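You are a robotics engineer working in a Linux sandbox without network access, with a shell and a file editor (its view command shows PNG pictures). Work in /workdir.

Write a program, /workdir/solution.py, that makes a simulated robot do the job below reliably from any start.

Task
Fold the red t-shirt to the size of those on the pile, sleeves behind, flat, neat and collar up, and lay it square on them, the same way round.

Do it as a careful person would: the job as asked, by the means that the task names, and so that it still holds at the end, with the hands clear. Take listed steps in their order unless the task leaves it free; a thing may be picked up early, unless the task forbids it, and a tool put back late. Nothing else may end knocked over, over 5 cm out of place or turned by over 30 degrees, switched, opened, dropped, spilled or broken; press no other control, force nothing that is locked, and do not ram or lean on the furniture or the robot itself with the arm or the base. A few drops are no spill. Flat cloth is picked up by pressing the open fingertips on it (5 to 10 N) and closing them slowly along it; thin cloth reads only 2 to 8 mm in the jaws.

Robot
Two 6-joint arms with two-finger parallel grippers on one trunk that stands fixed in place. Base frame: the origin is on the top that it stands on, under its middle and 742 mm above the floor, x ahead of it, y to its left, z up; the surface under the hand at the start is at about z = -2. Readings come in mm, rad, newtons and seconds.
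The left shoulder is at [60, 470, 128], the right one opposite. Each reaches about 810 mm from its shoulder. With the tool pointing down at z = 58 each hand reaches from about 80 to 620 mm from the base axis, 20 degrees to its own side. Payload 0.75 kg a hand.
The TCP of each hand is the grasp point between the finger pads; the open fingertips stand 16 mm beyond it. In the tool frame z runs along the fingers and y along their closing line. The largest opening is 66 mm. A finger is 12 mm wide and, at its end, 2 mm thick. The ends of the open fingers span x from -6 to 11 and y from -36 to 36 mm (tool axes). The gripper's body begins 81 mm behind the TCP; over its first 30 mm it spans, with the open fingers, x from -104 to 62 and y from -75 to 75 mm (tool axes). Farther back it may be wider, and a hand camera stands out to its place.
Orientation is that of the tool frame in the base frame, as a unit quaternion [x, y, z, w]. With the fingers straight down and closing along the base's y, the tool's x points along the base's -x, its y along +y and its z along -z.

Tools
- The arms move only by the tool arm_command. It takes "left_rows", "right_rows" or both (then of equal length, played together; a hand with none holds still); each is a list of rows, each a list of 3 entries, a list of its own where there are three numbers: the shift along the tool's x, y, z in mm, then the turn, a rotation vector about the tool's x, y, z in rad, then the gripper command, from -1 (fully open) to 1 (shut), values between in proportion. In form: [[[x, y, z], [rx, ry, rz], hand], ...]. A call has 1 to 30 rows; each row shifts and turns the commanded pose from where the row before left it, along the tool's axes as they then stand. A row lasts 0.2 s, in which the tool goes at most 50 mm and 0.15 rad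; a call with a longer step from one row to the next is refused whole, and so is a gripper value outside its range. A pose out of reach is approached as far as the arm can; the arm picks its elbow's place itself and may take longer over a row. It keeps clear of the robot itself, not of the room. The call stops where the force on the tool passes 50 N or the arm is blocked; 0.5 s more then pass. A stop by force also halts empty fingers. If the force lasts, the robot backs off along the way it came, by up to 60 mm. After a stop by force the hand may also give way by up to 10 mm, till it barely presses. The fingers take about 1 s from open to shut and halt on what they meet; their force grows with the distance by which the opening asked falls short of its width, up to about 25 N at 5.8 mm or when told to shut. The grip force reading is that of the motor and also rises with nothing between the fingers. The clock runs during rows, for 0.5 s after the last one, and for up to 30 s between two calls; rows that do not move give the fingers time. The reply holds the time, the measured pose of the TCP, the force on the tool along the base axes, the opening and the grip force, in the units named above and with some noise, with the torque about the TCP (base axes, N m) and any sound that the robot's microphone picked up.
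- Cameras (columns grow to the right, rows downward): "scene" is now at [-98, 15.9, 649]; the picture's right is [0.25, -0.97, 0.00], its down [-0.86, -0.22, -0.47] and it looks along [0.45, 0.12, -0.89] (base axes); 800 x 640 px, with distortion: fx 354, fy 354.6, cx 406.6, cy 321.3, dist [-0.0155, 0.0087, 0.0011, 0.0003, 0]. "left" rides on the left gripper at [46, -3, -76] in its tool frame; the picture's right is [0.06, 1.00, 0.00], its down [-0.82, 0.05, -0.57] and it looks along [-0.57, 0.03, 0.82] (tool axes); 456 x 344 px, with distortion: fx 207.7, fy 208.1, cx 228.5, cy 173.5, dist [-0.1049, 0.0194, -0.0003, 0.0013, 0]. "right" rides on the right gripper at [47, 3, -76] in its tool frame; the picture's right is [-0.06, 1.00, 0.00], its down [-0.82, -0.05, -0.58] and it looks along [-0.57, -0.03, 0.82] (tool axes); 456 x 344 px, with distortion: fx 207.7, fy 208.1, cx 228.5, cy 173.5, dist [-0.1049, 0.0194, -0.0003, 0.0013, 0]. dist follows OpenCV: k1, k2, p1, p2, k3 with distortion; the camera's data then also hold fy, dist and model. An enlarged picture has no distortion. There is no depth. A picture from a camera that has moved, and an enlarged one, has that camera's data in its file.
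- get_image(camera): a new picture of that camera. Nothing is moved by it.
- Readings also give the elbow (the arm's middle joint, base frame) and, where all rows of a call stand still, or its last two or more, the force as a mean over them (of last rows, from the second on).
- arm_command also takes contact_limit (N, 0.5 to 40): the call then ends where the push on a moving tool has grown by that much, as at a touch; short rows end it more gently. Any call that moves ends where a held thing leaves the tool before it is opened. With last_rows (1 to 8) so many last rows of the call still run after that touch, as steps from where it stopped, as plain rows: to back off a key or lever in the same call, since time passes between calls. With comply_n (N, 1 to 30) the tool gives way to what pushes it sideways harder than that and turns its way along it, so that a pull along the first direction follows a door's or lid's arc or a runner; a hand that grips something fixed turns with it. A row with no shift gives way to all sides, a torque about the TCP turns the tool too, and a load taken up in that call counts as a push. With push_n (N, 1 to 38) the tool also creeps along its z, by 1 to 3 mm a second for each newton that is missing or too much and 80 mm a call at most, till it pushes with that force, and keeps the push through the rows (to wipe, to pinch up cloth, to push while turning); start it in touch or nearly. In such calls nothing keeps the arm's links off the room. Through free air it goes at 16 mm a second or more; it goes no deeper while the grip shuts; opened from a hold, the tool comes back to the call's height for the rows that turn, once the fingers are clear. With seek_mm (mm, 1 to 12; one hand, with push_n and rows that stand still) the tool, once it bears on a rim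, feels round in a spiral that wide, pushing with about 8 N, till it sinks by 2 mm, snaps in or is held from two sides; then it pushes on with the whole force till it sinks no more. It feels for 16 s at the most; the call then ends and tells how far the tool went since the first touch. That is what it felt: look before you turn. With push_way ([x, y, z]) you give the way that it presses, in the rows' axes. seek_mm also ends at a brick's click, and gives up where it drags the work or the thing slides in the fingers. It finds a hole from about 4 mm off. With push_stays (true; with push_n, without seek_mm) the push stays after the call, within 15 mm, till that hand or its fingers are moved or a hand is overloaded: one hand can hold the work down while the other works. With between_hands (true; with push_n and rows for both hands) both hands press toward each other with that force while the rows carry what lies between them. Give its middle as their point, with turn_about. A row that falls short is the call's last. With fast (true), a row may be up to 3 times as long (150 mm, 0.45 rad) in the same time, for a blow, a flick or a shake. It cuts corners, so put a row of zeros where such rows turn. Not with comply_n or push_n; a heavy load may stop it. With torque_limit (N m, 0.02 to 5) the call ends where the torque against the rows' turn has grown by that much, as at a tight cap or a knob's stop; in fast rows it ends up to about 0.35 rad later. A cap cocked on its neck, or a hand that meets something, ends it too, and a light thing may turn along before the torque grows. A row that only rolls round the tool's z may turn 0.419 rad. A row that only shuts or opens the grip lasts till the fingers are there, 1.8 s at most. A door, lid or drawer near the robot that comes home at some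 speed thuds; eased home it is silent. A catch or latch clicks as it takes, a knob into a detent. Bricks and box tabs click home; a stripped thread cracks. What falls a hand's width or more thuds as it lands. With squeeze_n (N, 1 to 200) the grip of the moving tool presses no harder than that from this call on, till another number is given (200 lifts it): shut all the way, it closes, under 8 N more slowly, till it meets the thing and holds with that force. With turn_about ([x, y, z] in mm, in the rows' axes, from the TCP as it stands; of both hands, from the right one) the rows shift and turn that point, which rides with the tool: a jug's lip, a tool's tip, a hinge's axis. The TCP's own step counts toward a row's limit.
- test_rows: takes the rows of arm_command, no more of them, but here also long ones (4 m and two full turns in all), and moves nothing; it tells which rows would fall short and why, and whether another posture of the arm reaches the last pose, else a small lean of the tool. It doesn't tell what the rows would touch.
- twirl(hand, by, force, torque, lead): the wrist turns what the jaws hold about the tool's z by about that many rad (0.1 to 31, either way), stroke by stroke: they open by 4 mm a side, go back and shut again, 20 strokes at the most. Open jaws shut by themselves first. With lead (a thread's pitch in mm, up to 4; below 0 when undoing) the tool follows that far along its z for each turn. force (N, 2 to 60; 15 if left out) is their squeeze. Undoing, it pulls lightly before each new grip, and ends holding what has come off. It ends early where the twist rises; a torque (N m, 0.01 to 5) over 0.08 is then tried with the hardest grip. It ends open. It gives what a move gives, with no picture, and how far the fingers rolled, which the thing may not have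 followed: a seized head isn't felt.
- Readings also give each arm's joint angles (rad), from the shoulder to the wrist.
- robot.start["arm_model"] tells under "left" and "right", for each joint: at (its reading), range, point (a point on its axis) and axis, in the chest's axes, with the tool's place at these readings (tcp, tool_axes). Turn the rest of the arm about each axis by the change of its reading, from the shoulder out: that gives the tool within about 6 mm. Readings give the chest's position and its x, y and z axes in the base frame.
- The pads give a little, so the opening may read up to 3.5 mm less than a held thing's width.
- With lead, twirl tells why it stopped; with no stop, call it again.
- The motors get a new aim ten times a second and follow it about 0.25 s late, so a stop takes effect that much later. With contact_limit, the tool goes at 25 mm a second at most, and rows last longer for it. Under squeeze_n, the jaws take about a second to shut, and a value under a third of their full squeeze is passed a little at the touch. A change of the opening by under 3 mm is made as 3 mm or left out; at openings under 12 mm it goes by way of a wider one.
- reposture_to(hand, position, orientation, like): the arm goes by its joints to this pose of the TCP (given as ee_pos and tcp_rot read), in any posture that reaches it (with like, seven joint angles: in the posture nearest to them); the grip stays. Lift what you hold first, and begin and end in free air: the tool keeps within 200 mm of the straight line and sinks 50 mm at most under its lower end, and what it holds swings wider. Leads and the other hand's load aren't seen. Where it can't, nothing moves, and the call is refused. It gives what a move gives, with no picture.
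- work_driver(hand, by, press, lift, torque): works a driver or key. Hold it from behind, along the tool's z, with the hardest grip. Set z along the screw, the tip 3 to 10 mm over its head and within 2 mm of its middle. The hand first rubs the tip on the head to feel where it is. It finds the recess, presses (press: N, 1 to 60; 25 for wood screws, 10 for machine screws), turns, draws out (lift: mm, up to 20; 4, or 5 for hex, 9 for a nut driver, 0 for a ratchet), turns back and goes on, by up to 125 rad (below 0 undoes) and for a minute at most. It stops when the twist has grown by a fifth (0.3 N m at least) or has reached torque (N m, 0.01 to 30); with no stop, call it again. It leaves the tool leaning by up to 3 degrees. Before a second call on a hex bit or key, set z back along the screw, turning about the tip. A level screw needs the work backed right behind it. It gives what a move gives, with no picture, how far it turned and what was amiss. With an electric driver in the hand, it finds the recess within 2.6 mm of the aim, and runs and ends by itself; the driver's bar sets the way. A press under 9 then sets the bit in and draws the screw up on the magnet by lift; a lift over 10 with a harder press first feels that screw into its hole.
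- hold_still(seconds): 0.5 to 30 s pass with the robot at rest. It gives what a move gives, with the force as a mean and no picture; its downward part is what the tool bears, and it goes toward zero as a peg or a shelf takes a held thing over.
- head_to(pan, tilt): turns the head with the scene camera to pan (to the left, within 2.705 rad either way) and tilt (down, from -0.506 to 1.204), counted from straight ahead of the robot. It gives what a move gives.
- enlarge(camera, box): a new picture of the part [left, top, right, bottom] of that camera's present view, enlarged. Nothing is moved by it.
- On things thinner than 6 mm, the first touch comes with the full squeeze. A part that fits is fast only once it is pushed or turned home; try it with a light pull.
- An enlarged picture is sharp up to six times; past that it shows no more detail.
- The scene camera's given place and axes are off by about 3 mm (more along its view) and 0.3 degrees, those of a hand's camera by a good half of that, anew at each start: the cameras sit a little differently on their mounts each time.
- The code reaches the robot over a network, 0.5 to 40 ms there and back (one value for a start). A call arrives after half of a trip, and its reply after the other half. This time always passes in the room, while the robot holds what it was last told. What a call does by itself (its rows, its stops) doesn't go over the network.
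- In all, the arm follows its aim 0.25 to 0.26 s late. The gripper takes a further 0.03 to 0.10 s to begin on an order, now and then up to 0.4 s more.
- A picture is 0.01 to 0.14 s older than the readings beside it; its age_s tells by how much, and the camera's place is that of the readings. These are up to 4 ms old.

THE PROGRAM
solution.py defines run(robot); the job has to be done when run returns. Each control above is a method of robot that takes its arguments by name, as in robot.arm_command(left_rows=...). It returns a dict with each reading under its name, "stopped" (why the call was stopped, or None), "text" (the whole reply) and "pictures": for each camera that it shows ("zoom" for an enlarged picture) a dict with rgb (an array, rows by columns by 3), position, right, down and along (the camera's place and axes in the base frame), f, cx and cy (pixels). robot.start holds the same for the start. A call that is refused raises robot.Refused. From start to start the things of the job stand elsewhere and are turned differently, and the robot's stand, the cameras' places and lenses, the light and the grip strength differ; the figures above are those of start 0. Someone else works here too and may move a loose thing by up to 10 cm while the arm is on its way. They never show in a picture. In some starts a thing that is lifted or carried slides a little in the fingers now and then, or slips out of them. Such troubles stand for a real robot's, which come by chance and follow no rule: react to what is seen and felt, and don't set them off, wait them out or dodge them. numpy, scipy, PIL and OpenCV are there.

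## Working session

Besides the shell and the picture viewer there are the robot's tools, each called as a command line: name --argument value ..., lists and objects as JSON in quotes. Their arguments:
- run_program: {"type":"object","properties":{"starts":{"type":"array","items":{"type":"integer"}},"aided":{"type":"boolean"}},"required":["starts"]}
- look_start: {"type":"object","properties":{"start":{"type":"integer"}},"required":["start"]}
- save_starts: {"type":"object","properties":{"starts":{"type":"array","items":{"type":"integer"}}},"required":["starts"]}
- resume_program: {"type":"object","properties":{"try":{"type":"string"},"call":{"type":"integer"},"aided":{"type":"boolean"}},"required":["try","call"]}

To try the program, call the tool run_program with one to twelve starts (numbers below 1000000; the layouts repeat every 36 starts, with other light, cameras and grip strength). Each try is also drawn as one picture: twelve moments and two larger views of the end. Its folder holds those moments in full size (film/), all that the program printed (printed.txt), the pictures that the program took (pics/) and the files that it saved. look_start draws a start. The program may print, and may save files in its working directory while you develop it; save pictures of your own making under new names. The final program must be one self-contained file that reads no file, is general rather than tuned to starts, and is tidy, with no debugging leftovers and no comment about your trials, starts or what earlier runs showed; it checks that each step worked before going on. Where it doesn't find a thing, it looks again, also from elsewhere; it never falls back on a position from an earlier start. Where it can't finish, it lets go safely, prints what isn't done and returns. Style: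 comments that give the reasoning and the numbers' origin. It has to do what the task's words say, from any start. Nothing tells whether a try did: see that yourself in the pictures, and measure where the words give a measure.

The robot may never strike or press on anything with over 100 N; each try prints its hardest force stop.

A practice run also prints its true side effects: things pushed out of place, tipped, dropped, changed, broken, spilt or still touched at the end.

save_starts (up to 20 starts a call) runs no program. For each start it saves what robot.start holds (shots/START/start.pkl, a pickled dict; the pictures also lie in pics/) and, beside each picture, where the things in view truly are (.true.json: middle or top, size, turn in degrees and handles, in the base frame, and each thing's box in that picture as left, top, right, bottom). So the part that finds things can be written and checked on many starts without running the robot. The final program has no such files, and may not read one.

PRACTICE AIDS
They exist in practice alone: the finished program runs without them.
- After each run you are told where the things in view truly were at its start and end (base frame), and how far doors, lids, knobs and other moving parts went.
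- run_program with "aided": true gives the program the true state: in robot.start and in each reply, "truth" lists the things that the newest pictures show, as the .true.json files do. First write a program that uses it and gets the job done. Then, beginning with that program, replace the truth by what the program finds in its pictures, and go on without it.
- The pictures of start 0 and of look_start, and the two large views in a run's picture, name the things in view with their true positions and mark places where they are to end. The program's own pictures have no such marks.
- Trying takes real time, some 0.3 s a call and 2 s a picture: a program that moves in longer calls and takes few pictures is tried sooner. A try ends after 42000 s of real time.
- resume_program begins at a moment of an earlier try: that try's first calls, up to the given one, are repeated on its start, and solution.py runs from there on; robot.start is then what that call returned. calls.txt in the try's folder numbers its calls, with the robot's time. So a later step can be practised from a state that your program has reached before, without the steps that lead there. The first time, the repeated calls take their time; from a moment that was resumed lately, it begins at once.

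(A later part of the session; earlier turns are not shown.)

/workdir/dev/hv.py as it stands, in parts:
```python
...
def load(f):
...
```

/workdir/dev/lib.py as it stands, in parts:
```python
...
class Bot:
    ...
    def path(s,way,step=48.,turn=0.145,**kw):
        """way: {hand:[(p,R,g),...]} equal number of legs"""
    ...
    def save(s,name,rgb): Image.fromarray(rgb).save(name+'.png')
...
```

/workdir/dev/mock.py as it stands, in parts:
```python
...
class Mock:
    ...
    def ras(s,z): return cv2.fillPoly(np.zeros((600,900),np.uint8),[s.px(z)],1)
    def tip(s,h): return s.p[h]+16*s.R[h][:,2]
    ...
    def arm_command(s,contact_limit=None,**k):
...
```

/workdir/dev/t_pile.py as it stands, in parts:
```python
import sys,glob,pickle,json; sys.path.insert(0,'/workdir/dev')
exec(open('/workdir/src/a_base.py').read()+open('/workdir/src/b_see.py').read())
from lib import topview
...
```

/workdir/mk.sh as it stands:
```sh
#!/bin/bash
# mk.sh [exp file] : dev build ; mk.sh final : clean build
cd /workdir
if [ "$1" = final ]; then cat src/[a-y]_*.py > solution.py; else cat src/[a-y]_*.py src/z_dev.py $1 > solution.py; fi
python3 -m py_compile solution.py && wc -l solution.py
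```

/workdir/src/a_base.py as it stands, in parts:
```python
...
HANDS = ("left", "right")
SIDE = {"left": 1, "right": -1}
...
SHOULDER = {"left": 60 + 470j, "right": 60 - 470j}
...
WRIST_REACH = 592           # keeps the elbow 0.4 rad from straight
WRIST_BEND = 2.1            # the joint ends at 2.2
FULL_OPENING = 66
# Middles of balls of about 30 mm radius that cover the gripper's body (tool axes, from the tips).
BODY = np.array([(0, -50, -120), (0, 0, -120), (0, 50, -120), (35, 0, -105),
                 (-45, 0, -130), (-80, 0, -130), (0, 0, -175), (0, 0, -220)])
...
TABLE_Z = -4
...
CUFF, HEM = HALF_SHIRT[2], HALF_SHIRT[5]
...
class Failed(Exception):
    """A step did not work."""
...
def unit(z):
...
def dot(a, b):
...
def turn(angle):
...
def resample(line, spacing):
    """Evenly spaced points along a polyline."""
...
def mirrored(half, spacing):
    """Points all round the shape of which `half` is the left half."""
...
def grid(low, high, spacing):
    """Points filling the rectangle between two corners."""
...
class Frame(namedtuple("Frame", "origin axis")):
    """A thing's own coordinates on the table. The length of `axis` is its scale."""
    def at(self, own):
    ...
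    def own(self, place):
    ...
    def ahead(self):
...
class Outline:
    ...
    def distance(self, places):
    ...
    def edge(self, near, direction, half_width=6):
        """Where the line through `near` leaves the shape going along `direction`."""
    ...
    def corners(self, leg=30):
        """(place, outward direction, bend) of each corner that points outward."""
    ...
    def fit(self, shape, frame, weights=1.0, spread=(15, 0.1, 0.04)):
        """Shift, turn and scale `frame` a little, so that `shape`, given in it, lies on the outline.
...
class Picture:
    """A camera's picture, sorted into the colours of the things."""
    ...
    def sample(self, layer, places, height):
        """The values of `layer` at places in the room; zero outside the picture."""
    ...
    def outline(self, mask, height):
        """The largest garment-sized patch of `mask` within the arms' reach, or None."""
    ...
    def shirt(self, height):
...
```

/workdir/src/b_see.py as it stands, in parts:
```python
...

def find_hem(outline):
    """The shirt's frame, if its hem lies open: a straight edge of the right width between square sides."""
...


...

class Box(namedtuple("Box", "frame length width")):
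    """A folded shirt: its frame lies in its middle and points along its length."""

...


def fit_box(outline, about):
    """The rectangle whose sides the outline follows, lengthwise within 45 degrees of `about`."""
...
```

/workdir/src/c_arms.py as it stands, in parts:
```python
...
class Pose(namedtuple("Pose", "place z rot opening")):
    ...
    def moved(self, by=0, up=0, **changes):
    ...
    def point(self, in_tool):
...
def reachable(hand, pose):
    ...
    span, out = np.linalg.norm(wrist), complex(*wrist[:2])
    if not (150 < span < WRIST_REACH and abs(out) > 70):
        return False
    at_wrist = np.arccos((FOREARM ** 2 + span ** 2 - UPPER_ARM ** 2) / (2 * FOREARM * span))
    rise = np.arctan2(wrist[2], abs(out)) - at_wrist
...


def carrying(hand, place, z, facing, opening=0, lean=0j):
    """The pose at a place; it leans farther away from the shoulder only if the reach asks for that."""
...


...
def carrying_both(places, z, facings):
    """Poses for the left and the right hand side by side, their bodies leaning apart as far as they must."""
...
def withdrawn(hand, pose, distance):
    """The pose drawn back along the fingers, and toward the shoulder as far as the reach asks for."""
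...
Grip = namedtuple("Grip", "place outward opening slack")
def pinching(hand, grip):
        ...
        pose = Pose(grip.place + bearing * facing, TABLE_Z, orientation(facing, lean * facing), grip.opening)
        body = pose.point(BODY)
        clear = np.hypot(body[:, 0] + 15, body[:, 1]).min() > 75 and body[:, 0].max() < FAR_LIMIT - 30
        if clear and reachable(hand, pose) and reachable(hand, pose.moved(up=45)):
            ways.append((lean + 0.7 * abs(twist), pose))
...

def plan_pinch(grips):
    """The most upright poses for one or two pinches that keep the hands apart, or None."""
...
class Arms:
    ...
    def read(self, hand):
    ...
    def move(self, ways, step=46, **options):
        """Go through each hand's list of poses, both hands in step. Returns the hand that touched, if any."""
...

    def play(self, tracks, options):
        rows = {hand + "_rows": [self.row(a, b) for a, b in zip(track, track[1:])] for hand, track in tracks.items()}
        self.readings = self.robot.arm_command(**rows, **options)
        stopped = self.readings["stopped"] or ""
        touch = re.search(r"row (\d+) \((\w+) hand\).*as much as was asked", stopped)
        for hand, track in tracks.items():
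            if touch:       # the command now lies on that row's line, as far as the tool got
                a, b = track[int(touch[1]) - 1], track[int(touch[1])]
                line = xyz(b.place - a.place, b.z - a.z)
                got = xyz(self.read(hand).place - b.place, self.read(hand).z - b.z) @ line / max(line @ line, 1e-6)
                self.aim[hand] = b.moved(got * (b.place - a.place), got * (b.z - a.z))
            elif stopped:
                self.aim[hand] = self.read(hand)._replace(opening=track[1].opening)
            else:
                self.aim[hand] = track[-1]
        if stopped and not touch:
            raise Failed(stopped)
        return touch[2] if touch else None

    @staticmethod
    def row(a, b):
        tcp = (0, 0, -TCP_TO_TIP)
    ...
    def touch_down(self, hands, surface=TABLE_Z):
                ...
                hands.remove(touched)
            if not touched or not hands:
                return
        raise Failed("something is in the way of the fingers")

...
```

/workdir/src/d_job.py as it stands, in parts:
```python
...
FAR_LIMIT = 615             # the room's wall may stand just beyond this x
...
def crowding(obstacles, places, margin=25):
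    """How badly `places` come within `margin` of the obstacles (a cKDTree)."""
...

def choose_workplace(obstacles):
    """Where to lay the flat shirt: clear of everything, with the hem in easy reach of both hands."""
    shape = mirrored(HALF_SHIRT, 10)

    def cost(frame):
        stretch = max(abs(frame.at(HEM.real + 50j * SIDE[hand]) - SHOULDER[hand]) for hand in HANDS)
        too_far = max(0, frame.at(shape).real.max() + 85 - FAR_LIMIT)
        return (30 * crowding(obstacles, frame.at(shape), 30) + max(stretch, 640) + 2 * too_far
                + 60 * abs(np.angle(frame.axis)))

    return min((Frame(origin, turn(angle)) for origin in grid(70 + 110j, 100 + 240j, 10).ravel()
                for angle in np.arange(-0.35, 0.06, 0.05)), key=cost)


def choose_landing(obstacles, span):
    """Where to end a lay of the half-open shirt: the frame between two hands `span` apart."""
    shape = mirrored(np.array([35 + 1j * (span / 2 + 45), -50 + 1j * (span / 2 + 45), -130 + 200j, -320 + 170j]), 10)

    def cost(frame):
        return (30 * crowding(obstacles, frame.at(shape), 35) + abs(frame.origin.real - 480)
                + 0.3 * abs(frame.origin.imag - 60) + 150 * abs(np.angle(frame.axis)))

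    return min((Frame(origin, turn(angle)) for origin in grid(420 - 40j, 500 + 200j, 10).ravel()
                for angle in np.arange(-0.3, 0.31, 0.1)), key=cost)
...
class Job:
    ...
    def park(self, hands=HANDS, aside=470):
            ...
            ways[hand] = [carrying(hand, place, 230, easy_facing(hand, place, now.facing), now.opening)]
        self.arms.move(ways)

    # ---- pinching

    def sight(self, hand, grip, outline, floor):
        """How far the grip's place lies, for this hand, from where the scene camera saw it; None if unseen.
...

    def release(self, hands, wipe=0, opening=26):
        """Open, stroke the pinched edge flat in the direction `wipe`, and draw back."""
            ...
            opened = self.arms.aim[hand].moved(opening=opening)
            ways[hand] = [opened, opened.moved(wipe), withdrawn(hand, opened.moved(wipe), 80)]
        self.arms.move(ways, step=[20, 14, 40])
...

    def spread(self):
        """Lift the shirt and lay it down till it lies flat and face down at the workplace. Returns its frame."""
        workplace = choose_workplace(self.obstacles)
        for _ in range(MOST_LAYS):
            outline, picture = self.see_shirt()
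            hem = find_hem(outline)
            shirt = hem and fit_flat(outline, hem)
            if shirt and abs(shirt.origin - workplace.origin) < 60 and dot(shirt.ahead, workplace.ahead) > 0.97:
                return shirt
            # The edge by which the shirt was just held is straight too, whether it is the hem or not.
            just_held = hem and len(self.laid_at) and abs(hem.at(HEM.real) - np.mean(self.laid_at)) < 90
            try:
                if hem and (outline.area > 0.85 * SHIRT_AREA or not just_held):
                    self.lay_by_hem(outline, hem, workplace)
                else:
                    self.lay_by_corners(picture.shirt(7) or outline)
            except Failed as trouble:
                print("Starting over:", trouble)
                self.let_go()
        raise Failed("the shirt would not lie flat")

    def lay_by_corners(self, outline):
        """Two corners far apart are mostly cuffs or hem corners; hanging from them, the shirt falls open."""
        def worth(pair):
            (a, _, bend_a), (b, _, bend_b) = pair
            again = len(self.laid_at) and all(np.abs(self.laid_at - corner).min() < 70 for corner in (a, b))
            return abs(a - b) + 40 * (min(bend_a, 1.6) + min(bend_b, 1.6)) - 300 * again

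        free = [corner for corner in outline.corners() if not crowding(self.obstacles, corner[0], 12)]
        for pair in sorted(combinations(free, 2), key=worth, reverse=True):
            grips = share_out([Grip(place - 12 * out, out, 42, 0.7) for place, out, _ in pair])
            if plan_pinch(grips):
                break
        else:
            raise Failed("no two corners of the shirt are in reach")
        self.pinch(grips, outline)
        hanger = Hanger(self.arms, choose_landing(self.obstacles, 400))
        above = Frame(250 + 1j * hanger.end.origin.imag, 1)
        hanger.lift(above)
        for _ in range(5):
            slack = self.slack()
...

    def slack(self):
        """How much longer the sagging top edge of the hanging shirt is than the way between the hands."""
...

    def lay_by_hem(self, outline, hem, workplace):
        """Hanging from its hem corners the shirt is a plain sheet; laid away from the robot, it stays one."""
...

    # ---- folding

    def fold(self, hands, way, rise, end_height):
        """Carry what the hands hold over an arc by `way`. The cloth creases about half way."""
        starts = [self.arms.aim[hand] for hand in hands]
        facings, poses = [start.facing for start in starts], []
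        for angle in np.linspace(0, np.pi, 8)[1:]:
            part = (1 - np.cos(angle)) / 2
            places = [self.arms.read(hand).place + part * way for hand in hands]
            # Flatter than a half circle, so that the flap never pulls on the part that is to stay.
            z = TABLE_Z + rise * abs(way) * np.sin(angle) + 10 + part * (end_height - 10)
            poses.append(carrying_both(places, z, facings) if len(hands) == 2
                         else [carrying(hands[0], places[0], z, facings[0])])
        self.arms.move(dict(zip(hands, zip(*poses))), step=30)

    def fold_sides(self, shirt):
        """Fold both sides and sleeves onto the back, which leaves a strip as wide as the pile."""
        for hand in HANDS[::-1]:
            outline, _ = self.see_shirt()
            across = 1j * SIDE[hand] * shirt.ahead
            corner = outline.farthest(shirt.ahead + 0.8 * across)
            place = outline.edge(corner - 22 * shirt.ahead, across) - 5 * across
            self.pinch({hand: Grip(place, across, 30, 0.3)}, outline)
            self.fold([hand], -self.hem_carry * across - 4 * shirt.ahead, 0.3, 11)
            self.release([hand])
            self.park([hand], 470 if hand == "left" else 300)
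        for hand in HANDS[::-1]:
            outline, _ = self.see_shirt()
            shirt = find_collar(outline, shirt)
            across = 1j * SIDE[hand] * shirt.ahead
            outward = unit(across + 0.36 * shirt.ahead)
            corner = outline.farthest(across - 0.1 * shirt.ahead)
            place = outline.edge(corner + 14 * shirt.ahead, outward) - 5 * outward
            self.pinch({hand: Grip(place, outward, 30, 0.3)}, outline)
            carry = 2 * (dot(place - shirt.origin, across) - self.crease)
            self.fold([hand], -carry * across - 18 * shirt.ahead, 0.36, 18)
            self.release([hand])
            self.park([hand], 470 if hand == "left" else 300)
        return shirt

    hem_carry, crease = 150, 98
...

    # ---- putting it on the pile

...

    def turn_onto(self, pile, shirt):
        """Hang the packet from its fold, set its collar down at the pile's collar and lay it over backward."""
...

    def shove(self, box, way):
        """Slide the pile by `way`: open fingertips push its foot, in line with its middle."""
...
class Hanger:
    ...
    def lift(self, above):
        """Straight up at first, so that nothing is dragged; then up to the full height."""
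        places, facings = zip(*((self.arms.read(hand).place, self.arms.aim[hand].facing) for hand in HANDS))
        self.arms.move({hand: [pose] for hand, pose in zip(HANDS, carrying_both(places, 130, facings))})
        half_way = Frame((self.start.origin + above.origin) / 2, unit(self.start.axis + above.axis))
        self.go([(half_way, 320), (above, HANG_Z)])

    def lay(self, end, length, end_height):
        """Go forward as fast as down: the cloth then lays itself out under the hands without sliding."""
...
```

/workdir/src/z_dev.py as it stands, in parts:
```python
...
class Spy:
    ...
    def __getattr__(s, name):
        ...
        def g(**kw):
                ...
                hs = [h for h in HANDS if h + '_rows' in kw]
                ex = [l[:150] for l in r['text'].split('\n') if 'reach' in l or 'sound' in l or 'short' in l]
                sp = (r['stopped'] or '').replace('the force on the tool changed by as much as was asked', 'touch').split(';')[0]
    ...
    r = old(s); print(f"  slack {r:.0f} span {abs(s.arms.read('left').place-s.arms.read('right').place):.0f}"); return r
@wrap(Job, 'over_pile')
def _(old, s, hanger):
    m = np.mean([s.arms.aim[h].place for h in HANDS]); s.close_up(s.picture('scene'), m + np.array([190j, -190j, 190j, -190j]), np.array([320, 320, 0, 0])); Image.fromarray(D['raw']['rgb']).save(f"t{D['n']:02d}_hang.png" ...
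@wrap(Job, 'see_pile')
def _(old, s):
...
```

```bash
cd /workdir && cp -r src src_v1
python3 - <<'E'
import re
p='/workdir/src/c_arms.py'; s=open(p).read()
s=s.replace('''    if not (150 < span < WRIST_REACH and abs(out) > 70):
        return False
''','''    links = np.r_[SHOULDER[hand] + np.linspace(0.5, 1, 11) * out, pose.point(BODY)[:, :2] @ (1, 1j)]
    if not (150 < span < WRIST_REACH and abs(out) > 70 and np.abs(links - MAST).min() > 70):
        return False
''')
s=s.replace('''        body = pose.point(BODY)
        clear = np.hypot(body[:, 0] + 15, body[:, 1]).min() > 75 and body[:, 0].max() < FAR_LIMIT - 30
''','''        clear = pose.point(BODY)[:, 0].max() < FAR_LIMIT - 30
''')
a=s.index('    def play(self'); b=s.index('    @staticmethod\n    def row')
s=s[:a]+'''    def play(self, tracks, options):
        rows = {hand + "_rows": [self.row(a, b) for a, b in zip(track, track[1:])] for hand, track in tracks.items()}
        self.readings = self.robot.arm_command(**rows, **options)
        stopped = self.readings["stopped"] or ""
        touch = re.search(r"\\((\\w+) hand\\).*as much as was asked", stopped)
        short = re.search(r"\\w+ hand out of reach.*(would meet|short by \\d\\d)", self.readings["text"])
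        for hand, track in tracks.items():
            self.aim[hand] = track[-1]
            if stopped or short:
                self.settle(hand)
        if short or stopped and not touch:
            raise Failed(stopped or short[0])
        return touch[1] if touch else None

    def settle(self, hand):
        """Count on from where the hand has really got to."""
        self.aim[hand] = self.read(hand)._replace(opening=self.aim[hand].opening)

'''+s[b:]
s=s.replace('''            if not touched or not hands:
                return
        raise Failed("something is in the way of the fingers")''','''            if not hands:
                return
            if not touched:
                break
        raise Failed("the fingers did not find the table")''')
open(p,'w').write(s)

p='/workdir/src/a_base.py'; s=open(p).read()
s=s.replace('FULL_OPENING = 66\n','FULL_OPENING = 66\nMAST = -15 + 0j             # carries the scene camera\n')
open(p,'w').write(s)

p='/workdir/src/b_see.py'; s=open(p).read()
a=s.index('def find_hem'); b=s.index('class Box')
s=s[:a]+'''def find_square_end(outline, depth):
    """The frame, in its middle and pointing inward, of a straight edge as wide as the shirt's body,
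    from which both sides run on squarely for `depth`. None if there is none."""
    corner = 1j * HEM.imag
    shape = resample([corner + depth, corner, -corner, -corner + depth], 6)
    best, best_miss = None, 6
    for (a, _, _), (b, _, _) in combinations(outline.corners(), 2):
        if 220 < abs(a - b) < 350:
            axis = 1j * unit(a - b)
            axis *= 1 if dot(axis, outline.points.mean() - a) > 0 else -1
            end = outline.fit(shape, Frame((a + b) / 2, axis), spread=(30, 0.2, 0.01))
            miss = np.sqrt(np.mean(outline.distance(end.at(shape)) ** 2))
            if miss < best_miss + 3 * (best is None) and 0.92 < abs(end.axis) < 1.08:
                best, best_miss = end, miss
    return best


def find_chest(picture):
    """The direction toward the collar, if the print on the chest shows: a lemon with a leaf at its upper right."""
    lemon, leaf = picture.yellow, picture.green
    if lemon.sum() < 50:
        return None
    places = picture.places(np.argwhere(lemon)[:, ::-1], 8)
    middle = complex(np.median(places.real), np.median(places.imag))
    around = middle + grid(-70 - 70j, 70 + 70j, 2)
    lemon, leaf = (around[picture.sample(mask, around, 8)] for mask in (lemon, leaf))
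    if 4 * len(lemon) < 2500 or 4 * len(leaf) < 100:
        return None
    return Frame(lemon.mean(), unit(leaf.mean() - lemon.mean()) * turn(0.6))


'''+s[b:]
open(p,'w').write(s)
E
cat > dev/t_state.py <<'E'
import sys,glob,pickle,numpy as np
exec(''.join(open(f).read() for f in sorted(glob.glob('/workdir/src/[a-y]_*.py'))))
for f in sorted(sum((glob.glob(a) for a in sys.argv[1:]),[])):
    raw,t,_=pickle.load(open(f,'rb')); p=Picture(raw); o=p.shirt(3)
    if o is None: continue
    e=find_square_end(o,190); c=find_chest(p)
    if not(e or c): continue
    oc=[complex(*q[:2]) for q in t['own_corners']]
    s=f[5:-4]
    if e: s+=f" END {e.origin:.0f} a{np.degrees(np.angle(e.axis)):.0f} s{abs(e.axis):.2f} c0 {e.own(oc[0]):.0f} c1 {e.own(oc[1]):.0f}"
    if c: s+=f" CHEST neck {c.own(complex(*t['neck'][:2])):.0f} "+' '.join(f"{c.own(q):.0f}" for q in oc)
    print(s)
E
python3 dev/t_state.py 'runs/027_start[0125789]/t0[1-9].pkl' 'runs/027_start1[38]/t0[1-9].pkl' 'runs/027_start24/t0[1-9].pkl' 'runs/027_start31/t02.pkl' | grep -v "start7/t0[3-9]"
```

```text
027_start0/t02 CHEST neck 112-52j -190+158j -280-103j -54-128j 20+165j
027_start0/t03 CHEST neck 112-50j -191+166j -280-97j -57-127j 20+169j
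027_start0/t04 CHEST neck 123-50j -193+168j -282-94j -55-120j 14+162j
027_start0/t05 CHEST neck 131-40j -162+103j -247-120j 20-222j -8+156j
027_start0/t06 CHEST neck 124-56j -158+154j -261-98j -31-177j 6+171j
027_start0/t08 END 262+181j a3 s1.00 c0 3+146j c1 5-147j
027_start0/t09 END 490+110j a165 s0.99 c0 31-145j c1 31+135j
027_start1/t02 CHEST neck 124-39j -199+141j -257-108j 8-212j 6+184j
027_start1/t08 END 193+34j a6 s0.99 c0 -1+162j c1 -4-148j
027_start1/t09 END 492+65j a163 s0.99 c0 10-153j c1 9+149j
027_start13/t03 END 230+101j a-3 s0.99 c0 28+147j c1 20-113j
027_start13/t04 END 477+31j a166 s0.98 c0 37-157j c1 13+112j
027_start13/t06 END 203+35j a4 s1.01 c0 35+147j c1 20-137j
027_start13/t07 END 487+50j a168 s0.98 c0 30-146j c1 14+135j
027_start13/t08 END 487+50j a168 s0.98 c0 30-146j c1 14+135j
027_start18/t02 CHEST neck 101-51j -151+148j -267-76j -14-196j 15+185j
027_start18/t04 END 242+57j a2 s1.01 c0 8+164j c1 13-141j
027_start18/t05 END 487+67j a168 s1.00 c0 24-160j c1 26+139j
027_start18/t06 END 487+67j a168 s1.00 c0 24-160j c1 26+139j
027_start2/t02 CHEST neck 121-47j -206+164j -273-87j -61-129j 28+189j
027_start2/t03 CHEST neck 156-82j -222+161j -256-92j 17-254j -83-104j
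027_start2/t05 END 226+170j a-7 s1.00 c0 -9+147j c1 7-133j
027_start2/t06 END 481+59j a155 s0.99 c0 32-151j c1 20+132j
027_start2/t07 END 457+68j a156 s0.99 c0 15-150j c1 6+127j
027_start2/t08 END 469+64j a156 s0.99 c0 7-151j c1 5+121j
027_start2/t09 END 458+61j a155 s0.99 c0 6-150j c1 0+123j
027_start24/t02 CHEST neck 120-46j -145+144j -228-42j -26-161j 25+186j
027_start24/t04 END 227+61j a-1 s1.01 c0 9+167j c1 19-152j
027_start24/t05 END 488+39j a173 s0.98 c0 5-156j c1 37+134j
027_start24/t06 END 474+38j a173 s0.98 c0 -6-158j c1 22+134j
027_start24/t07 END 470+36j a171 s0.98 c0 -12-154j c1 16+122j
027_start24/t08 END 470+36j a171 s0.98 c0 -12-154j c1 16+122j
027_start31/t02 CHEST neck 92-46j -156+155j -261-54j -18-171j 44+172j
027_start5/t02 END 141+135j a-24 s1.00 c0 19+127j c1 18-129j
027_start5/t05 END 220+76j a-3 s1.00 c0 1+148j c1 11-119j
027_start5/t06 END 502+37j a166 s0.98 c0 23-143j c1 31+116j
027_start5/t07 END 492+34j a171 s0.98 c0 36-143j c1 21+107j
027_start5/t08 END 496+32j a169 s0.99 c0 16-137j c1 21+103j
027_start7/t02 CHEST neck 87-64j -166+122j -274-80j -67-98j 31+179j
027_start8/t02 CHEST neck 114-47j -186+175j -274-78j 30-244j 14+180j
027_start8/t05 END 505+41j a176 s1.00 c0 7-174j c1 61+113j
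027_start9/t02 CHEST neck 78-64j -167+146j -274-58j -69-110j 43+172j
027_start9/t03 CHEST neck 78-64j -167+146j -274-59j -69-110j 43+172j
027_start9/t05 END 221+117j a16 s1.02 c0 3+155j c1 33-144j
027_start9/t06 END 515+121j a175 s0.99 c0 5-150j c1 36+144j
027_start9/t07 END 515+121j a175 s0.99 c0 5-150j c1 36+144j
```

```bash
cd /workdir && python3 - <<'E'
p='/workdir/src/d_job.py'; s=open(p).read()
# --- places
a=s.index('def choose_workplace'); b=s.index('def choose_landing')
s=s[:a]+'''def choose_workplace(obstacles):
    """Where to lay the halved shirt: the frame in the middle of its fold, pointing to its collar."""
    shape = mirrored(np.array([157j, 30 + 200j, 115 + 240j, 215 + 160j]), 10)

    def cost(frame):
        return (30 * crowding(obstacles, frame.at(shape), 30) + abs(frame.origin - (230 + 100j))
                + 100 * abs(np.angle(frame.axis) + 0.3))

    return min((Frame(origin, turn(angle)) for origin in grid(170 + 40j, 300 + 240j, 10).ravel()
                for angle in np.arange(-0.6, 0.06, 0.1)), key=cost)


'''+s[b:]
s=s.replace("abs(frame.origin.real - 480)","abs(frame.origin.real - 520)").replace("grid(420 - 40j, 500 + 200j, 10)","grid(440 - 40j, 530 + 200j, 10)")
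s=s.replace('''        self.arms.move(ways)

    # ---- pinching''','''        self.arms.move(ways)
        for hand in hands:
            self.arms.settle(hand)

    # ---- pinching''')
# --- spread
a=s.index('    def spread(self)'); b=s.index('    def slack(self)')
s=s[:a]+'''    def spread(self):
        """Lift the shirt and lay it down till its lower half lies flat, hem toward the robot."""
        for _ in range(MOST_LAYS):
            outline, picture = self.see_shirt()
            hem = find_square_end(outline, 190)
            if hem and hem.ahead.real > 0.7:
                return outline, hem
            try:
                self.lay_by_corners(picture.shirt(7) or outline, find_chest(picture))
            except Failed as trouble:
                print("Starting over:", trouble)
                self.let_go()
        raise Failed("the shirt would not lie flat")

    def lay_by_corners(self, outline, chest):
        """Hanging from both cuffs, the shirt falls open. They lie to either side of the chest; where
        that doesn't show, two corners far apart are mostly cuffs or hem corners, and bring out the others."""
        def worth(pair):
            (a, _, bend_a), (b, _, bend_b) = pair
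            again = len(self.laid_at) and all(np.abs(self.laid_at - corner).min() < 70 for corner in (a, b))
            if chest:
                return abs(chest.own(a).imag - chest.own(b).imag) + 0.4 * sum(min(chest.own(c).real, 0) for c in (a, b))
            return abs(a - b) + 40 * (min(bend_a, 1.6) + min(bend_b, 1.6)) - 300 * again

        free = [corner for corner in outline.corners() if not crowding(self.obstacles, corner[0], 5)]
        for pair in sorted(combinations(free, 2), key=worth, reverse=True):
            grips = share_out([Grip(place - 10 * out, out, 38, 0.7) for place, out, _ in pair])
            if plan_pinch(grips):
                break
        else:
            raise Failed("no two corners of the shirt are in reach")
        self.pinch(grips, outline)
        hanger = Hanger(self.arms, choose_landing(self.obstacles, 400))
        above = Frame(230 + 1j * hanger.end.origin.imag, 1)
        hanger.lift(above)
        for _ in range(5):
            slack = self.slack()
            if slack < 4 or hanger.span >= 470:
                break
            hanger.span = min(hanger.span + min(slack, 110), 470)
            hanger.go([(above, HANG_Z)], step=25)
        hanger.lay(choose_landing(self.obstacles, hanger.span))
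        self.laid_at = np.array([self.arms.aim[hand].place for hand in HANDS])
        self.release(HANDS, opening=36)
        self.park()

'''+s[b:]
a=s.index('    def lay_by_hem'); b=s.index('    # ---- putting it on the pile')
s=s[:a]+'''    # ---- folding

    def halve(self, outline, hem, goal):
        """Lift the shirt at its sides, half way up, and lay it down toward the robot: the hem goes under the collar."""
        grips = {}
        for hand in HANDS:
            across = 1j * SIDE[hand] * hem.ahead
            grips[hand] = Grip(outline.edge(hem.at(205) + HEM.imag * across, across) - 5 * across, across, 30, 0.2)
        self.pinch(grips, outline)
        hanger = Hanger(self.arms, goal)
        hanger.go([(Frame(hanger.start.at(-20), hanger.start.axis), 150)], step=35)
        hanger.span = max(hanger.span + 4, 2 * HEM.imag - 30)
        hanger.go([(Frame(goal.at(260), goal.axis), 290)], step=35)
        self.glance(hanger)
        hanger.go([(Frame(goal.at(ahead), goal.axis), TABLE_Z + z) for ahead, z in ((260, 250), (130, 120), (15, 22), (0, 10))], step=35)
        self.release(HANDS, wipe={hand: 10j * SIDE[hand] * goal.ahead for hand in HANDS}, opening=30)
        self.park()

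    def take_crease(self, outline, half, side, offset):
        """Pinch both ends of the line on which one side is to be folded back."""
        line = half.at(110 + 1j * side * offset)
        ends = [Grip(outline.edge(line + 100 * way, way) - bite * way, way, 38, 0.25)
                for way, bite in ((half.ahead, 8), (-half.ahead, 3))]
        choices = [dict(zip(HANDS, order)) for order in (ends, ends[::-1])]
        grips = min((grips for grips in choices if plan_pinch(grips)),
                    key=lambda grips: max(pose.lean for pose in plan_pinch(grips).values()))
        return self.pinch(grips, outline), 1 if grips["left"] is ends[0] else -1

    def lay_folded(self, goal, side, left_end, path, top):
        """`goal` is the middle of the packet, pointing to its collar."""
        def station(across, z):
            return Frame(goal.at(1j * side * across), -1j * left_end * goal.axis), top + z

        hanger = Hanger(self.arms, station(*path[-1])[0])
        inward = -1j * side * 1j * left_end * hanger.start.axis
        hanger.span += 4
        hanger.go([(Frame(hanger.start.origin + by * inward, hanger.start.axis), z) for by, z in ((20, 110), (70, 260))], step=35)
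        hanger.go([station(*path[0])], step=35)
        self.glance(hanger)
        hanger.go([station(*point) for point in path[1:4]], step=25)
        self.glance(hanger)
        hanger.go([station(*point) for point in path[4:]], step=25)
        self.release(HANDS, wipe={hand: 10 * SIDE[hand] * left_end * goal.ahead for hand in HANDS}, opening=34)
        self.park()

    def glance(self, hanger):
        pass

'''+s[b:]
a=s.index('    def turn_onto'); b=s.index('    def shove')
s=s[:a]+s[b:]
s=s.replace('''    def release(self, hands, wipe=0, opening=26):''','''    def release(self, hands, wipe=None, opening=26):''')
s=s.replace('''            ways[hand] = [opened, opened.moved(wipe), withdrawn(hand, opened.moved(wipe), 80)]''','''            wiped = opened.moved(wipe[hand] if wipe else 0)
            ways[hand] = [opened, wiped, withdrawn(hand, wiped, 80)]''')
a=s.index('    def lay(self, end')
s=s[:a]+'''    def lay(self, end):
        """Go forward a little faster than down: the cloth then lays itself out under the hands."""
        run = next(back for back in range(470, 0, -10) if end.at(-back).real > 55
                   and abs(self.place("left", end) - back * end.axis - SHOULDER["left"]) > 150)
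        slope = [(Frame(end.at(-part * run), end.axis), 10 + part * 405) for part in np.linspace(1, 0, 7)]
        self.go([(Frame(end.at(-run), end.axis), HANG_Z - 20)] + slope)


def run(robot):
    job = Job(robot)
    job.survey()
'''
open(p,'w').write(s)

p='/workdir/src/z_dev.py'; s=open(p).read()
a=s.index("@wrap(Job, 'over_pile')"); b=s.index("@wrap(Job, 'see_pile')")
s=s[:a]+'''@wrap(Job, 'glance')
def _(old, s, hanger):
    m = np.mean([s.arms.aim[h].place for h in HANDS]); z = s.arms.aim['left'].z; D['g'] = D.get('g', 0) + 1
    s.close_up(s.picture('scene'), m + np.array([200j, -200j, 130, -130] * 2), np.repeat([z + 20, 0], 4)); Image.fromarray(D['raw']['rgb']).save(f"t{D['n']:02d}_g{D['g']}.png")
    t = red_truth(); print('  glance', t and np.array(t['own_corners'] + [t['neck']]).astype(int).tolist())
'''+s[b:]
s=s.replace("ex = [l[:150] for l","ex = [l.replace('approached as far as the arm can', '')[:170] for l")
open(p,'w').write(s)
E
cat > exp/e2.py <<'E'
MOST_LAYS = 5
PATHS = [[(60,360),(50,330),(-30,240),(-90,175),(0,95),(88,24)],
         [(90,350),(10,230),(-70,205),(-95,165),(-15,70),(75,35),(88,24)]]
def experiment(robot):
    job = Job(robot); job.survey()
    k = [0, 1, 2, 5, 7, 8, 9, 13, 14, 18, 24, 31].index(START) if START in [0, 1, 2, 5, 7, 8, 9, 13, 14, 18, 24, 31] else 0
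    outline, hem = job.spread()
    goal = choose_workplace(job.obstacles); print('HEM', hem, 'GOAL', goal)
    job.halve(outline, hem, goal)
    outline, picture = job.see_shirt(7)
    half = outline.fit(resample([25+157j,157j,-157j,25-157j],6), goal, spread=(30,.2,.03)); half = Frame(half.origin, half.ahead)
    t = red_truth(); print('HALF', half, t and [c2(half.own(complex(*q[:2]))) for q in t['own_corners']+[t['neck']]])
    side = 1 if k % 4 < 3 else -1
    _, left_end = job.take_crease(outline, half, side, 85)
    mid = Frame(half.at(110), half.axis); print('MID', mid, 'side', side, 'path', k // 4 % 2)
    job.lay_folded(mid, side, left_end, PATHS[k // 4 % 2], TABLE_Z)
    outline, _ = job.see_shirt(16); b = fit_box(outline, mid.axis); print('BOX', c2(mid.own(b.frame.origin)), b.length, b.width)
E
./mk.sh exp/e2.py; sed -n 1,200p dev/mock.py
```

```text
1050 solution.py
"""kinematic mock: python3 dev/mock.py START..  (runs solution.py in /tmp/mock/000_startN)"""
import sys,os,json,glob,pickle,numpy as np,cv2
sys.path.insert(0,'/workdir/dev')
from scipy.spatial.transform import Rotation as Rot
import lib
class Mock:
    class Refused(Exception): pass
    def __init__(s,n,G):
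        s.G=G; s.start=pickle.load(open(f'/workdir/shots/{n%36}/start.pkl','rb')); s.t=0
        s.p={h:np.array(s.start[h+'_ee_pos'],float) for h in lib.SH}; s.R={h:Rot.from_quat(s.start[h+'_tcp_rot']).as_matrix() for h in lib.SH}; s.g={h:-1 for h in lib.SH}
        pic=G['Picture'](s.start['pictures']['scene']); s.pile=G['find_pile'](pic); s.tub=G['find_tub'](pic); s.m=s.ras(pic.shirt(5).points); s.head=(0,1); s.k=0; s.src={}; s.top=0; s.onpile=False
    def px(s,z): z=np.asarray(z); return np.round(np.c_[(z.imag+900)/2,(z.real+300)/2]).astype(np.int32)
    def ras(s,z): return cv2.fillPoly(np.zeros((600,900),np.uint8),[s.px(z)],1)
    def tip(s,h): return s.p[h]+16*s.R[h][:,2]
    def meas(s,h): return s.p[h]+[0,0,max(0,-2-s.tip(h)[2])]
    def rep(s,stopped=None,**k):
        r=dict(stopped=stopped,text='',time=s.t,pictures={})
        for h in lib.SH: r.update({h+'_ee_pos':s.meas(h),h+'_tcp_rot':Rot.from_matrix(s.R[h]).as_quat(),h+'_contact_force':[0,0,0],h+'_opening':round(max(2.,33*(1-s.g[h])),1),h+'_grip_force':0})
        r.update(k); return r
    def hold_still(s,seconds): s.t+=seconds; return s.rep()
    def head_to(s,pan,tilt): s.head=(pan,tilt); s.t+=1; return s.rep()
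    def warp(s,f):
        Z=np.add.outer(np.arange(600)*2-300,1j*(np.arange(900)*2-900)); q=f(Z); return cv2.remap(s.m,((q.imag+900)/2).astype(np.float32),((q.real+300)/2).astype(np.float32),0),Z
    def released(s,hs):
        G=s.G; P={h:complex(*s.tip(h)[:2]) for h in hs}; mid=np.mean(list(P.values()))
        if s.top>400 and len(hs)==2:
            ax=-1j*G['unit'](P['left']-P['right']); s.k+=1
            if s.k==1: sh=np.array([10+130j,-200+190j,-330+0j,-220-190j,0-120j])
            elif s.k==2: sh=G['mirrored'](np.array([10+230j,-40+230j,-80+157j,-300+157j]),5)
            else: sh=G['mirrored'](np.r_[9,G['HALF_SHIRT']],3)-395
            s.m=s.ras(mid+ax*sh)
        elif s.top>240 and len(hs)==2:
            ax=-1j*G['unit'](P['left']-P['right']); s.m=s.ras(mid+ax*np.array([-18+90j,195+90j,195-90j,-18-90j])); s.onpile=True
        else:
            a=np.mean([s.src[h] for h in hs]); n=G['unit'](mid-a); c=(a+mid)/2+6*n
            w,Z=s.warp(lambda Z:Z); s.m=(s.m*((G['dot'](Z-c,n)>0)|(abs(G['dot'](Z-c,1j*n))>190))).astype(np.uint8)
        s.top=0
    def arm_command(s,contact_limit=None,**k):
        hs=[h for h in lib.SH if h+'_rows' in k]; N=len(k[hs[0]+'_rows']); assert 1<=N<=30 and all(len(k[h+'_rows'])==N for h in hs); s.t+=.5
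        for i in range(N):
            s.t+=.2; rel=[]; stop=None
            for h in hs:
                d,rv,g=k[h+'_rows'][i]; f=3 if k.get('fast') else 1; assert np.linalg.norm(d)<=50*f and np.linalg.norm(rv)<=.15*f and -1<=g<=1,(d,rv,g)
                old=s.tip(h); s.p[h]=s.p[h]+s.R[h]@d; s.R[h]=s.R[h]@Rot.from_rotvec(rv).as_matrix(); t=s.tip(h)
                if g==1 and s.g[h]<1: s.src[h]=complex(*t[:2]); s.t+=1
                if g<1 and s.g[h]==1: rel.append(h); s.t+=.5
                if g==1: s.top=max(s.top,t[2])
                s.g[h]=g; q=lib.ik(h,s.p[h],s.R[h])
                if q is None or q[4]>2.2 or abs(q[3])>3 or abs(q[5])>3.05 : print('MOCK unreachable',h,t.round(),q)
                o=s.pile.frame.own(complex(*t[:2]))
                if t[2]<12 and abs(o.real)<100 and abs(o.imag)<82:
                    dz=complex(*(t-old)[:2]); s.pile=s.pile._replace(frame=s.pile.frame._replace(origin=s.pile.frame.origin+dz))
                    if s.onpile: s.m=s.warp(lambda Z:Z-dz)[0]
                if contact_limit and t[2]<-4 and not stop: stop=f"stopped in row {i+1} ({h} hand): the force on the tool changed by as much as was asked; x"
            B=[s.tip(h)+s.G['BODY']@s.R[h].T for h in lib.SH]; gap=np.linalg.norm(B[0][:,None]-B[1],axis=2).min()
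            if gap<75: print('MOCK hands near',gap.round())
            if rel: s.released(rel)
            if stop:
                for h in hs: s.p[h]=s.meas(h)
                return s.rep(stop)
        return s.rep()
    def cam(s,c):
        if c=='scene':
            p,t=s.head; al=np.array([np.cos(p)*np.cos(t),np.sin(p)*np.cos(t),-np.sin(t)]); r=np.array([np.sin(p),-np.cos(p),0])
            return dict(position=np.array([-98.,10,649]),right=r,down=np.cross(al,r),along=al,f=354.,cx=400.,cy=320.),(800,640)
        R=s.R[c]; return dict(position=s.meas(c)+R@[46,0,-76],right=R@[0,1,0],down=R@[-.82,0,-.572],along=R@[-.572,0,.82],f=208.,cx=228.,cy=172.),(456,344)
    def render(s,c,size):
        u,v=np.meshgrid(np.arange(size[0]),np.arange(size[1])); d=((u-c['cx'])/c['f'])[...,None]*c['right']+((v-c['cy'])/c['f'])[...,None]*c['down']+c['along']
        im=np.zeros(d.shape,np.uint8)+np.uint8([200,195,180]); F=s.pile.frame; k=complex(s.pile.length,s.pile.width)/2
        tub=cv2.fillConvexPoly(np.zeros((600,900),np.uint8),cv2.convexHull(s.px(s.tub)),1); tub=cv2.erode(tub,np.ones((21,21)))
        for m,z,col in((tub,-4,(80,140,200)),(tub,66,(80,140,200)),(s.ras(F.at(np.array([k,k.conjugate(),-k,-k.conjugate()]))),22,(90,140,85)),(s.ras(F.at(np.array([50+40j,62+40j,62-40j,50-40j]))),32,(60,100,55)),(s.m,52 if s.onpile else 0,(190,70,50))):
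            P=c['position']+d*((z-c['position'][2])/np.minimum(d[...,2:],-1e-3)); im[cv2.remap(m,((P[...,1]+900)/2).astype(np.float32),((P[...,0]+300)/2).astype(np.float32),0)>0]=col
        return dict(c,rgb=im)
    def get_image(s,camera): return s.rep(pictures={camera:s.render(*s.cam(camera))})
    def enlarge(s,camera,box):
        c,size=s.cam(camera); z=min(size[0]/(box[2]-box[0]),size[1]/(box[3]-box[1]))
        c.update(f=c['f']*z,cx=(c['cx']-(box[0]+box[2])/2)*z+400,cy=(c['cy']-(box[1]+box[3])/2)*z+320); return s.rep(pictures={'zoom':s.render(c,(800,640))})
out=sys.stdout
for n in map(int,sys.argv[1:]):
    d=f'/tmp/mock/000_start{n}'; os.system(f'rm -rf {d}; mkdir -p {d}'); os.chdir(d); G={}; exec(compile(open('/workdir/solution.py').read(),'solution.py','exec'),G)
    m=Mock(n,G); G['run'](m); sys.stdout.flush(); sys.stdout=out; print(n,'sim time',round(m.t),flush=True)
    os.system("test -f log.txt && grep -v -E '^(#|LOOK|PINCH|PILE|TOP|  sight|  slack)' log.txt | uniq | head -30")
```

```bash
cd /workdir && python3 - <<'E'
p='/workdir/dev/mock.py'; s=open(p).read()
a=s.index("        elif s.top>240 and len(hs)==2:"); b=s.index("        s.top=0\n    def arm_command")
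s=s[:a]+'''        elif s.top>330 and len(hs)==2:
            ax=G['unit'](P['left']-P['right']); ax*=np.sign(ax.real); sd=np.sign(G['dot'](mid-s.high,1j*ax))
            s.m=s.ras(mid+ax*(np.array([-108+90j,108+90j,108-90j,-108-90j])-85j*sd)); s.onpile=abs(mid-s.pile.frame.origin)<120
        elif s.top>240 and len(hs)==2:
            ax=-1j*G['unit'](P['left']-P['right']); s.m=s.ras(mid+ax*G['mirrored'](np.array([-8+157j,40+157j,30+198j,110+243j,165+157j,200+157j,200+80j,218+51j]),4))
'''+s[b:]
s=s.replace("                if g==1: s.top=max(s.top,t[2])\n","                if g==1: s.top=max(s.top,t[2])\n                if g==1 and t[2]>150: s.high=np.mean([complex(*s.tip(q)[:2]) for q in lib.SH])\n")
open(p,'w').write(s)
E
python3 dev/mock.py 0 1 2 5 7 8 9 13 14 18 24 31 2>&1 | cut -c1-200 | grep -v "glance\|^HEM\|^HALF\|^MID"
```

```text
0 sim time 76
Starting over: the left hand does not reach far enough
Traceback (most recent call last):
  File "solution.py", line 1032, in run
    try: (globals().get('experiment') or _run)(Spy(robot))
         ~~~~~~~~~~~~~~~~~~~~~~~~~~~~~~~~~~~~~^^^^^^^^^^^^
  File "solution.py", line 1047, in experiment
    _, left_end = job.take_crease(outline, half, side, 85)
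                  ~~~~~~~~~~~~~~~^^^^^^^^^^^^^^^^^^^^^^^^^
  File "solution.py", line 795, in take_crease
    grips = min((grips for grips in choices if plan_pinch(grips)),
ValueError: min() iterable argument is empty
1 sim time 102
BOX (-7,-1) 213.62170487914943 178.82628316422836
2 sim time 101
BOX (-8,0) 214.21924078458153 177.81738891396202
5 sim time 102
BOX (-7,-7) 213.64499815462503 178.82716915387033
7 sim time 102
BOX (-7,-1) 213.52395474580857 178.91096544494042
8 sim time 102
BOX (-7,-1) 213.62170487914943 178.82628316422836
9 sim time 104
MOCK unreachable left [161. 372. 463.] [-0.9 -0.5  1.1  0.1  2.2 -0.5]
MOCK unreachable left [126. 351. 460.] [-1.2 -0.5  1.1  0.1  2.3 -0.9]
MOCK unreachable left [ 92. 330. 457.] [-1.4 -0.5  1.1  0.1  2.2 -1.2]
BOX (-7,-1) 213.60877703303487 178.86112193805698
13 sim time 101
MOCK unreachable right [ 61.  11. 130.] [ 1.6  0.   2.2 -3.1  0.2  2.5]
BOX (-7,-7) 213.64499815462503 178.82716915387033
14 sim time 101
Starting over: the left hand does not reach far enough
BOX (-8,0) 213.52522237753792 178.26089045966668
18 sim time 102
BOX (-7,-1) 213.62170487914943 178.82628316422836
24 sim time 103
BOX (-7,-1) 213.62170487914943 178.82628316422836
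31 sim time 96
Starting over: the right hand does not reach far enough
BOX (-7,-7) 213.64499815462503 178.82716915387033
```

```bash
cd /workdir && python3 - <<'E'
p='/workdir/src/c_arms.py'; s=open(p).read()
s=s.replace('''    links = np.r_[SHOULDER[hand] + np.linspace(0.5, 1, 11) * out, pose.point(BODY)[:, :2] @ (1, 1j)]
    if not (150 < span < WRIST_REACH and abs(out) > 70 and np.abs(links - MAST).min() > 70):
        return False
''','''    if not (150 < span < WRIST_REACH and abs(out) > 70):
        return False
''')
s=s.replace('''def carrying(hand''','''def has_room(hand, pose):
    """Whether the forearm and the gripper's body keep clear of the mast and of the wall."""
    body = pose.point(BODY)[:, :2] @ (1, 1j)
    forearm = SHOULDER[hand] + np.linspace(0.5, 1, 11) * (body[-1] - SHOULDER[hand])
    return np.abs(np.r_[body, forearm] - MAST).min() > 75 and body.real.max() < FAR_LIMIT - 30


def carrying(hand''',1)
s=s.replace('''        clear = pose.point(BODY)[:, 0].max() < FAR_LIMIT - 30
        if clear and''','''        if has_room(hand, pose) and''')
open(p,'w').write(s)
p='/workdir/src/d_job.py'; s=open(p).read()
s=s.replace("-130 + 200j, -320 + 170j]","-130 + 180j, -320 + 165j]").replace("frame.at(shape), 35) + abs(frame.origin.real - 520)","frame.at(shape), 30) + abs(frame.origin.real - 520)")
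s=s.replace("above = Frame(230 +","above = Frame(270 +")
s=s.replace('''        run = next(back for back in range(470, 0, -10) if end.at(-back).real > 55
                   and abs(self.place("left", end) - back * end.axis - SHOULDER["left"]) > 150)
        slope = [(Frame(end.at(-part * run), end.axis), 10 + part * 405) for part in np.linspace(1, 0, 7)]
        self.go([(Frame(end.at(-run), end.axis), HANG_Z - 20)] + slope)
''','''        run = next(back for back in range(470, 0, -10) if end.at(-back).real > 70
                   and abs(self.place("left", end) - back * end.axis - SHOULDER["left"]) > 145)
        self.go([(Frame(end.at(-part * run), end.axis), 10 + part * 385) for part in np.linspace(1, 0, 7)])
''')
s=s.replace('''        places, facings = zip(*((self.arms.read(hand).place, self.arms.aim[hand].facing) for hand in HANDS))
        self.arms.move({hand: [pose] for hand, pose in zip(HANDS, carrying_both(places, 130, facings))})
''','''        places, facings = zip(*((self.arms.read(hand).place, self.arms.aim[hand].facing) for hand in HANDS))
        places = np.array(places) + 0.05 * (np.mean(places) - places)
        self.arms.move({hand: [pose] for hand, pose in zip(HANDS, carrying_both(places, 130, facings))})
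''')
open(p,'w').write(s)
p='/workdir/exp/e2.py'; s=open(p).read()
s=s.replace("    _, left_end = job.take_crease(outline, half, side, 85)\n","""    try: _, left_end = job.take_crease(outline, half, side, 85)
    except ValueError: side = -side; _, left_end = job.take_crease(outline, half, side, 85)
""")
open(p,'w').write(s)
E
./mk.sh exp/e2.py; python3 dev/mock.py 0 1 2 5 7 8 9 13 14 18 24 31 2>&1 | cut -c1-200 | grep -v "glance\|^HEM\|^HALF\|^BOX"; for s in 0 1 2 7 9 18; do grep "PINCH" /tmp/mock/000_start$s/log.txt | tail -2; done
```

```text
1056 solution.py
0 sim time 101
MID Frame(origin=np.complex128(285.17445492776153+168.96763210163454j), axis=np.complex128(0.9553216942632073-0.2955680301894564j)) side -1 path 0
1 sim time 102
MID Frame(origin=np.complex128(324.97672726334696+69.41727830382294j), axis=np.complex128(0.9551477690434471-0.29612959880992346j)) side 1 path 0
2 sim time 100
MID Frame(origin=np.complex128(329.1251504950342+89.29287401684223j), axis=np.complex128(0.9949254032887891-0.10061531638195378j)) side 1 path 0
5 sim time 102
MID Frame(origin=np.complex128(324.97672726334696+69.41727830382294j), axis=np.complex128(0.9551477690434471-0.29612959880992346j)) side -1 path 0
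7 sim time 101
MID Frame(origin=np.complex128(315.0171111150016+99.26797956795349j), axis=np.complex128(0.9553142842865663-0.29559197931954434j)) side 1 path 1
8 sim time 101
MID Frame(origin=np.complex128(324.97672726334696+69.41727830382294j), axis=np.complex128(0.9551477690434471-0.29612959880992346j)) side 1 path 1
9 sim time 103
MOCK unreachable left [151. 347. 433.] [-1.1 -0.5  1.2  0.1  2.2 -0.7]
MOCK unreachable left [112. 328. 420.] [-1.3 -0.5  1.3  0.1  2.2 -1.1]
MID Frame(origin=np.complex128(305.1009936392851+119.22152588884754j), axis=np.complex128(0.9552838722381438-0.2956902491488305j)) side 1 path 1
13 sim time 100
MID Frame(origin=np.complex128(324.97672726334696+69.41727830382294j), axis=np.complex128(0.9551477690434471-0.29612959880992346j)) side -1 path 1
14 sim time 101
MID Frame(origin=np.complex128(339.8385233438197+149.34679998669142j), axis=np.complex128(0.9999999998924342+1.4667385877423463e-05j)) side 1 path 0
18 sim time 102
MID Frame(origin=np.complex128(324.97672726334696+69.41727830382294j), axis=np.complex128(0.9551477690434471-0.29612959880992346j)) side 1 path 0
24 sim time 102
MID Frame(origin=np.complex128(324.97672726334696+69.41727830382294j), axis=np.complex128(0.9551477690434471-0.29612959880992346j)) side 1 path 0
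31 sim time 102
MID Frame(origin=np.complex128(324.97672726334696+69.41727830382294j), axis=np.complex128(0.9551477690434471-0.29612959880992346j)) side -1 path 0
PINCH left (346,61) out -17 facing -107 lean 0.00
PINCH right (158,119) out 163 facing 73 lean 0.15
PINCH left (436,124) out -17 facing -107 lean 0.00
PINCH right (248,182) out 163 facing 73 lean 0.55
PINCH left (428,165) out -6 facing -96 lean 0.00
PINCH right (231,185) out 174 facing 84 lean 0.50
PINCH left (426,154) out -17 facing -107 lean 0.00
PINCH right (238,212) out 163 facing 73 lean 0.65
PINCH left (417,174) out -17 facing -107 lean 0.00
PINCH right (228,232) out 163 facing 73 lean 0.75
PINCH left (436,124) out -17 facing -107 lean 0.00
PINCH right (248,182) out 163 facing 73 lean 0.55
```

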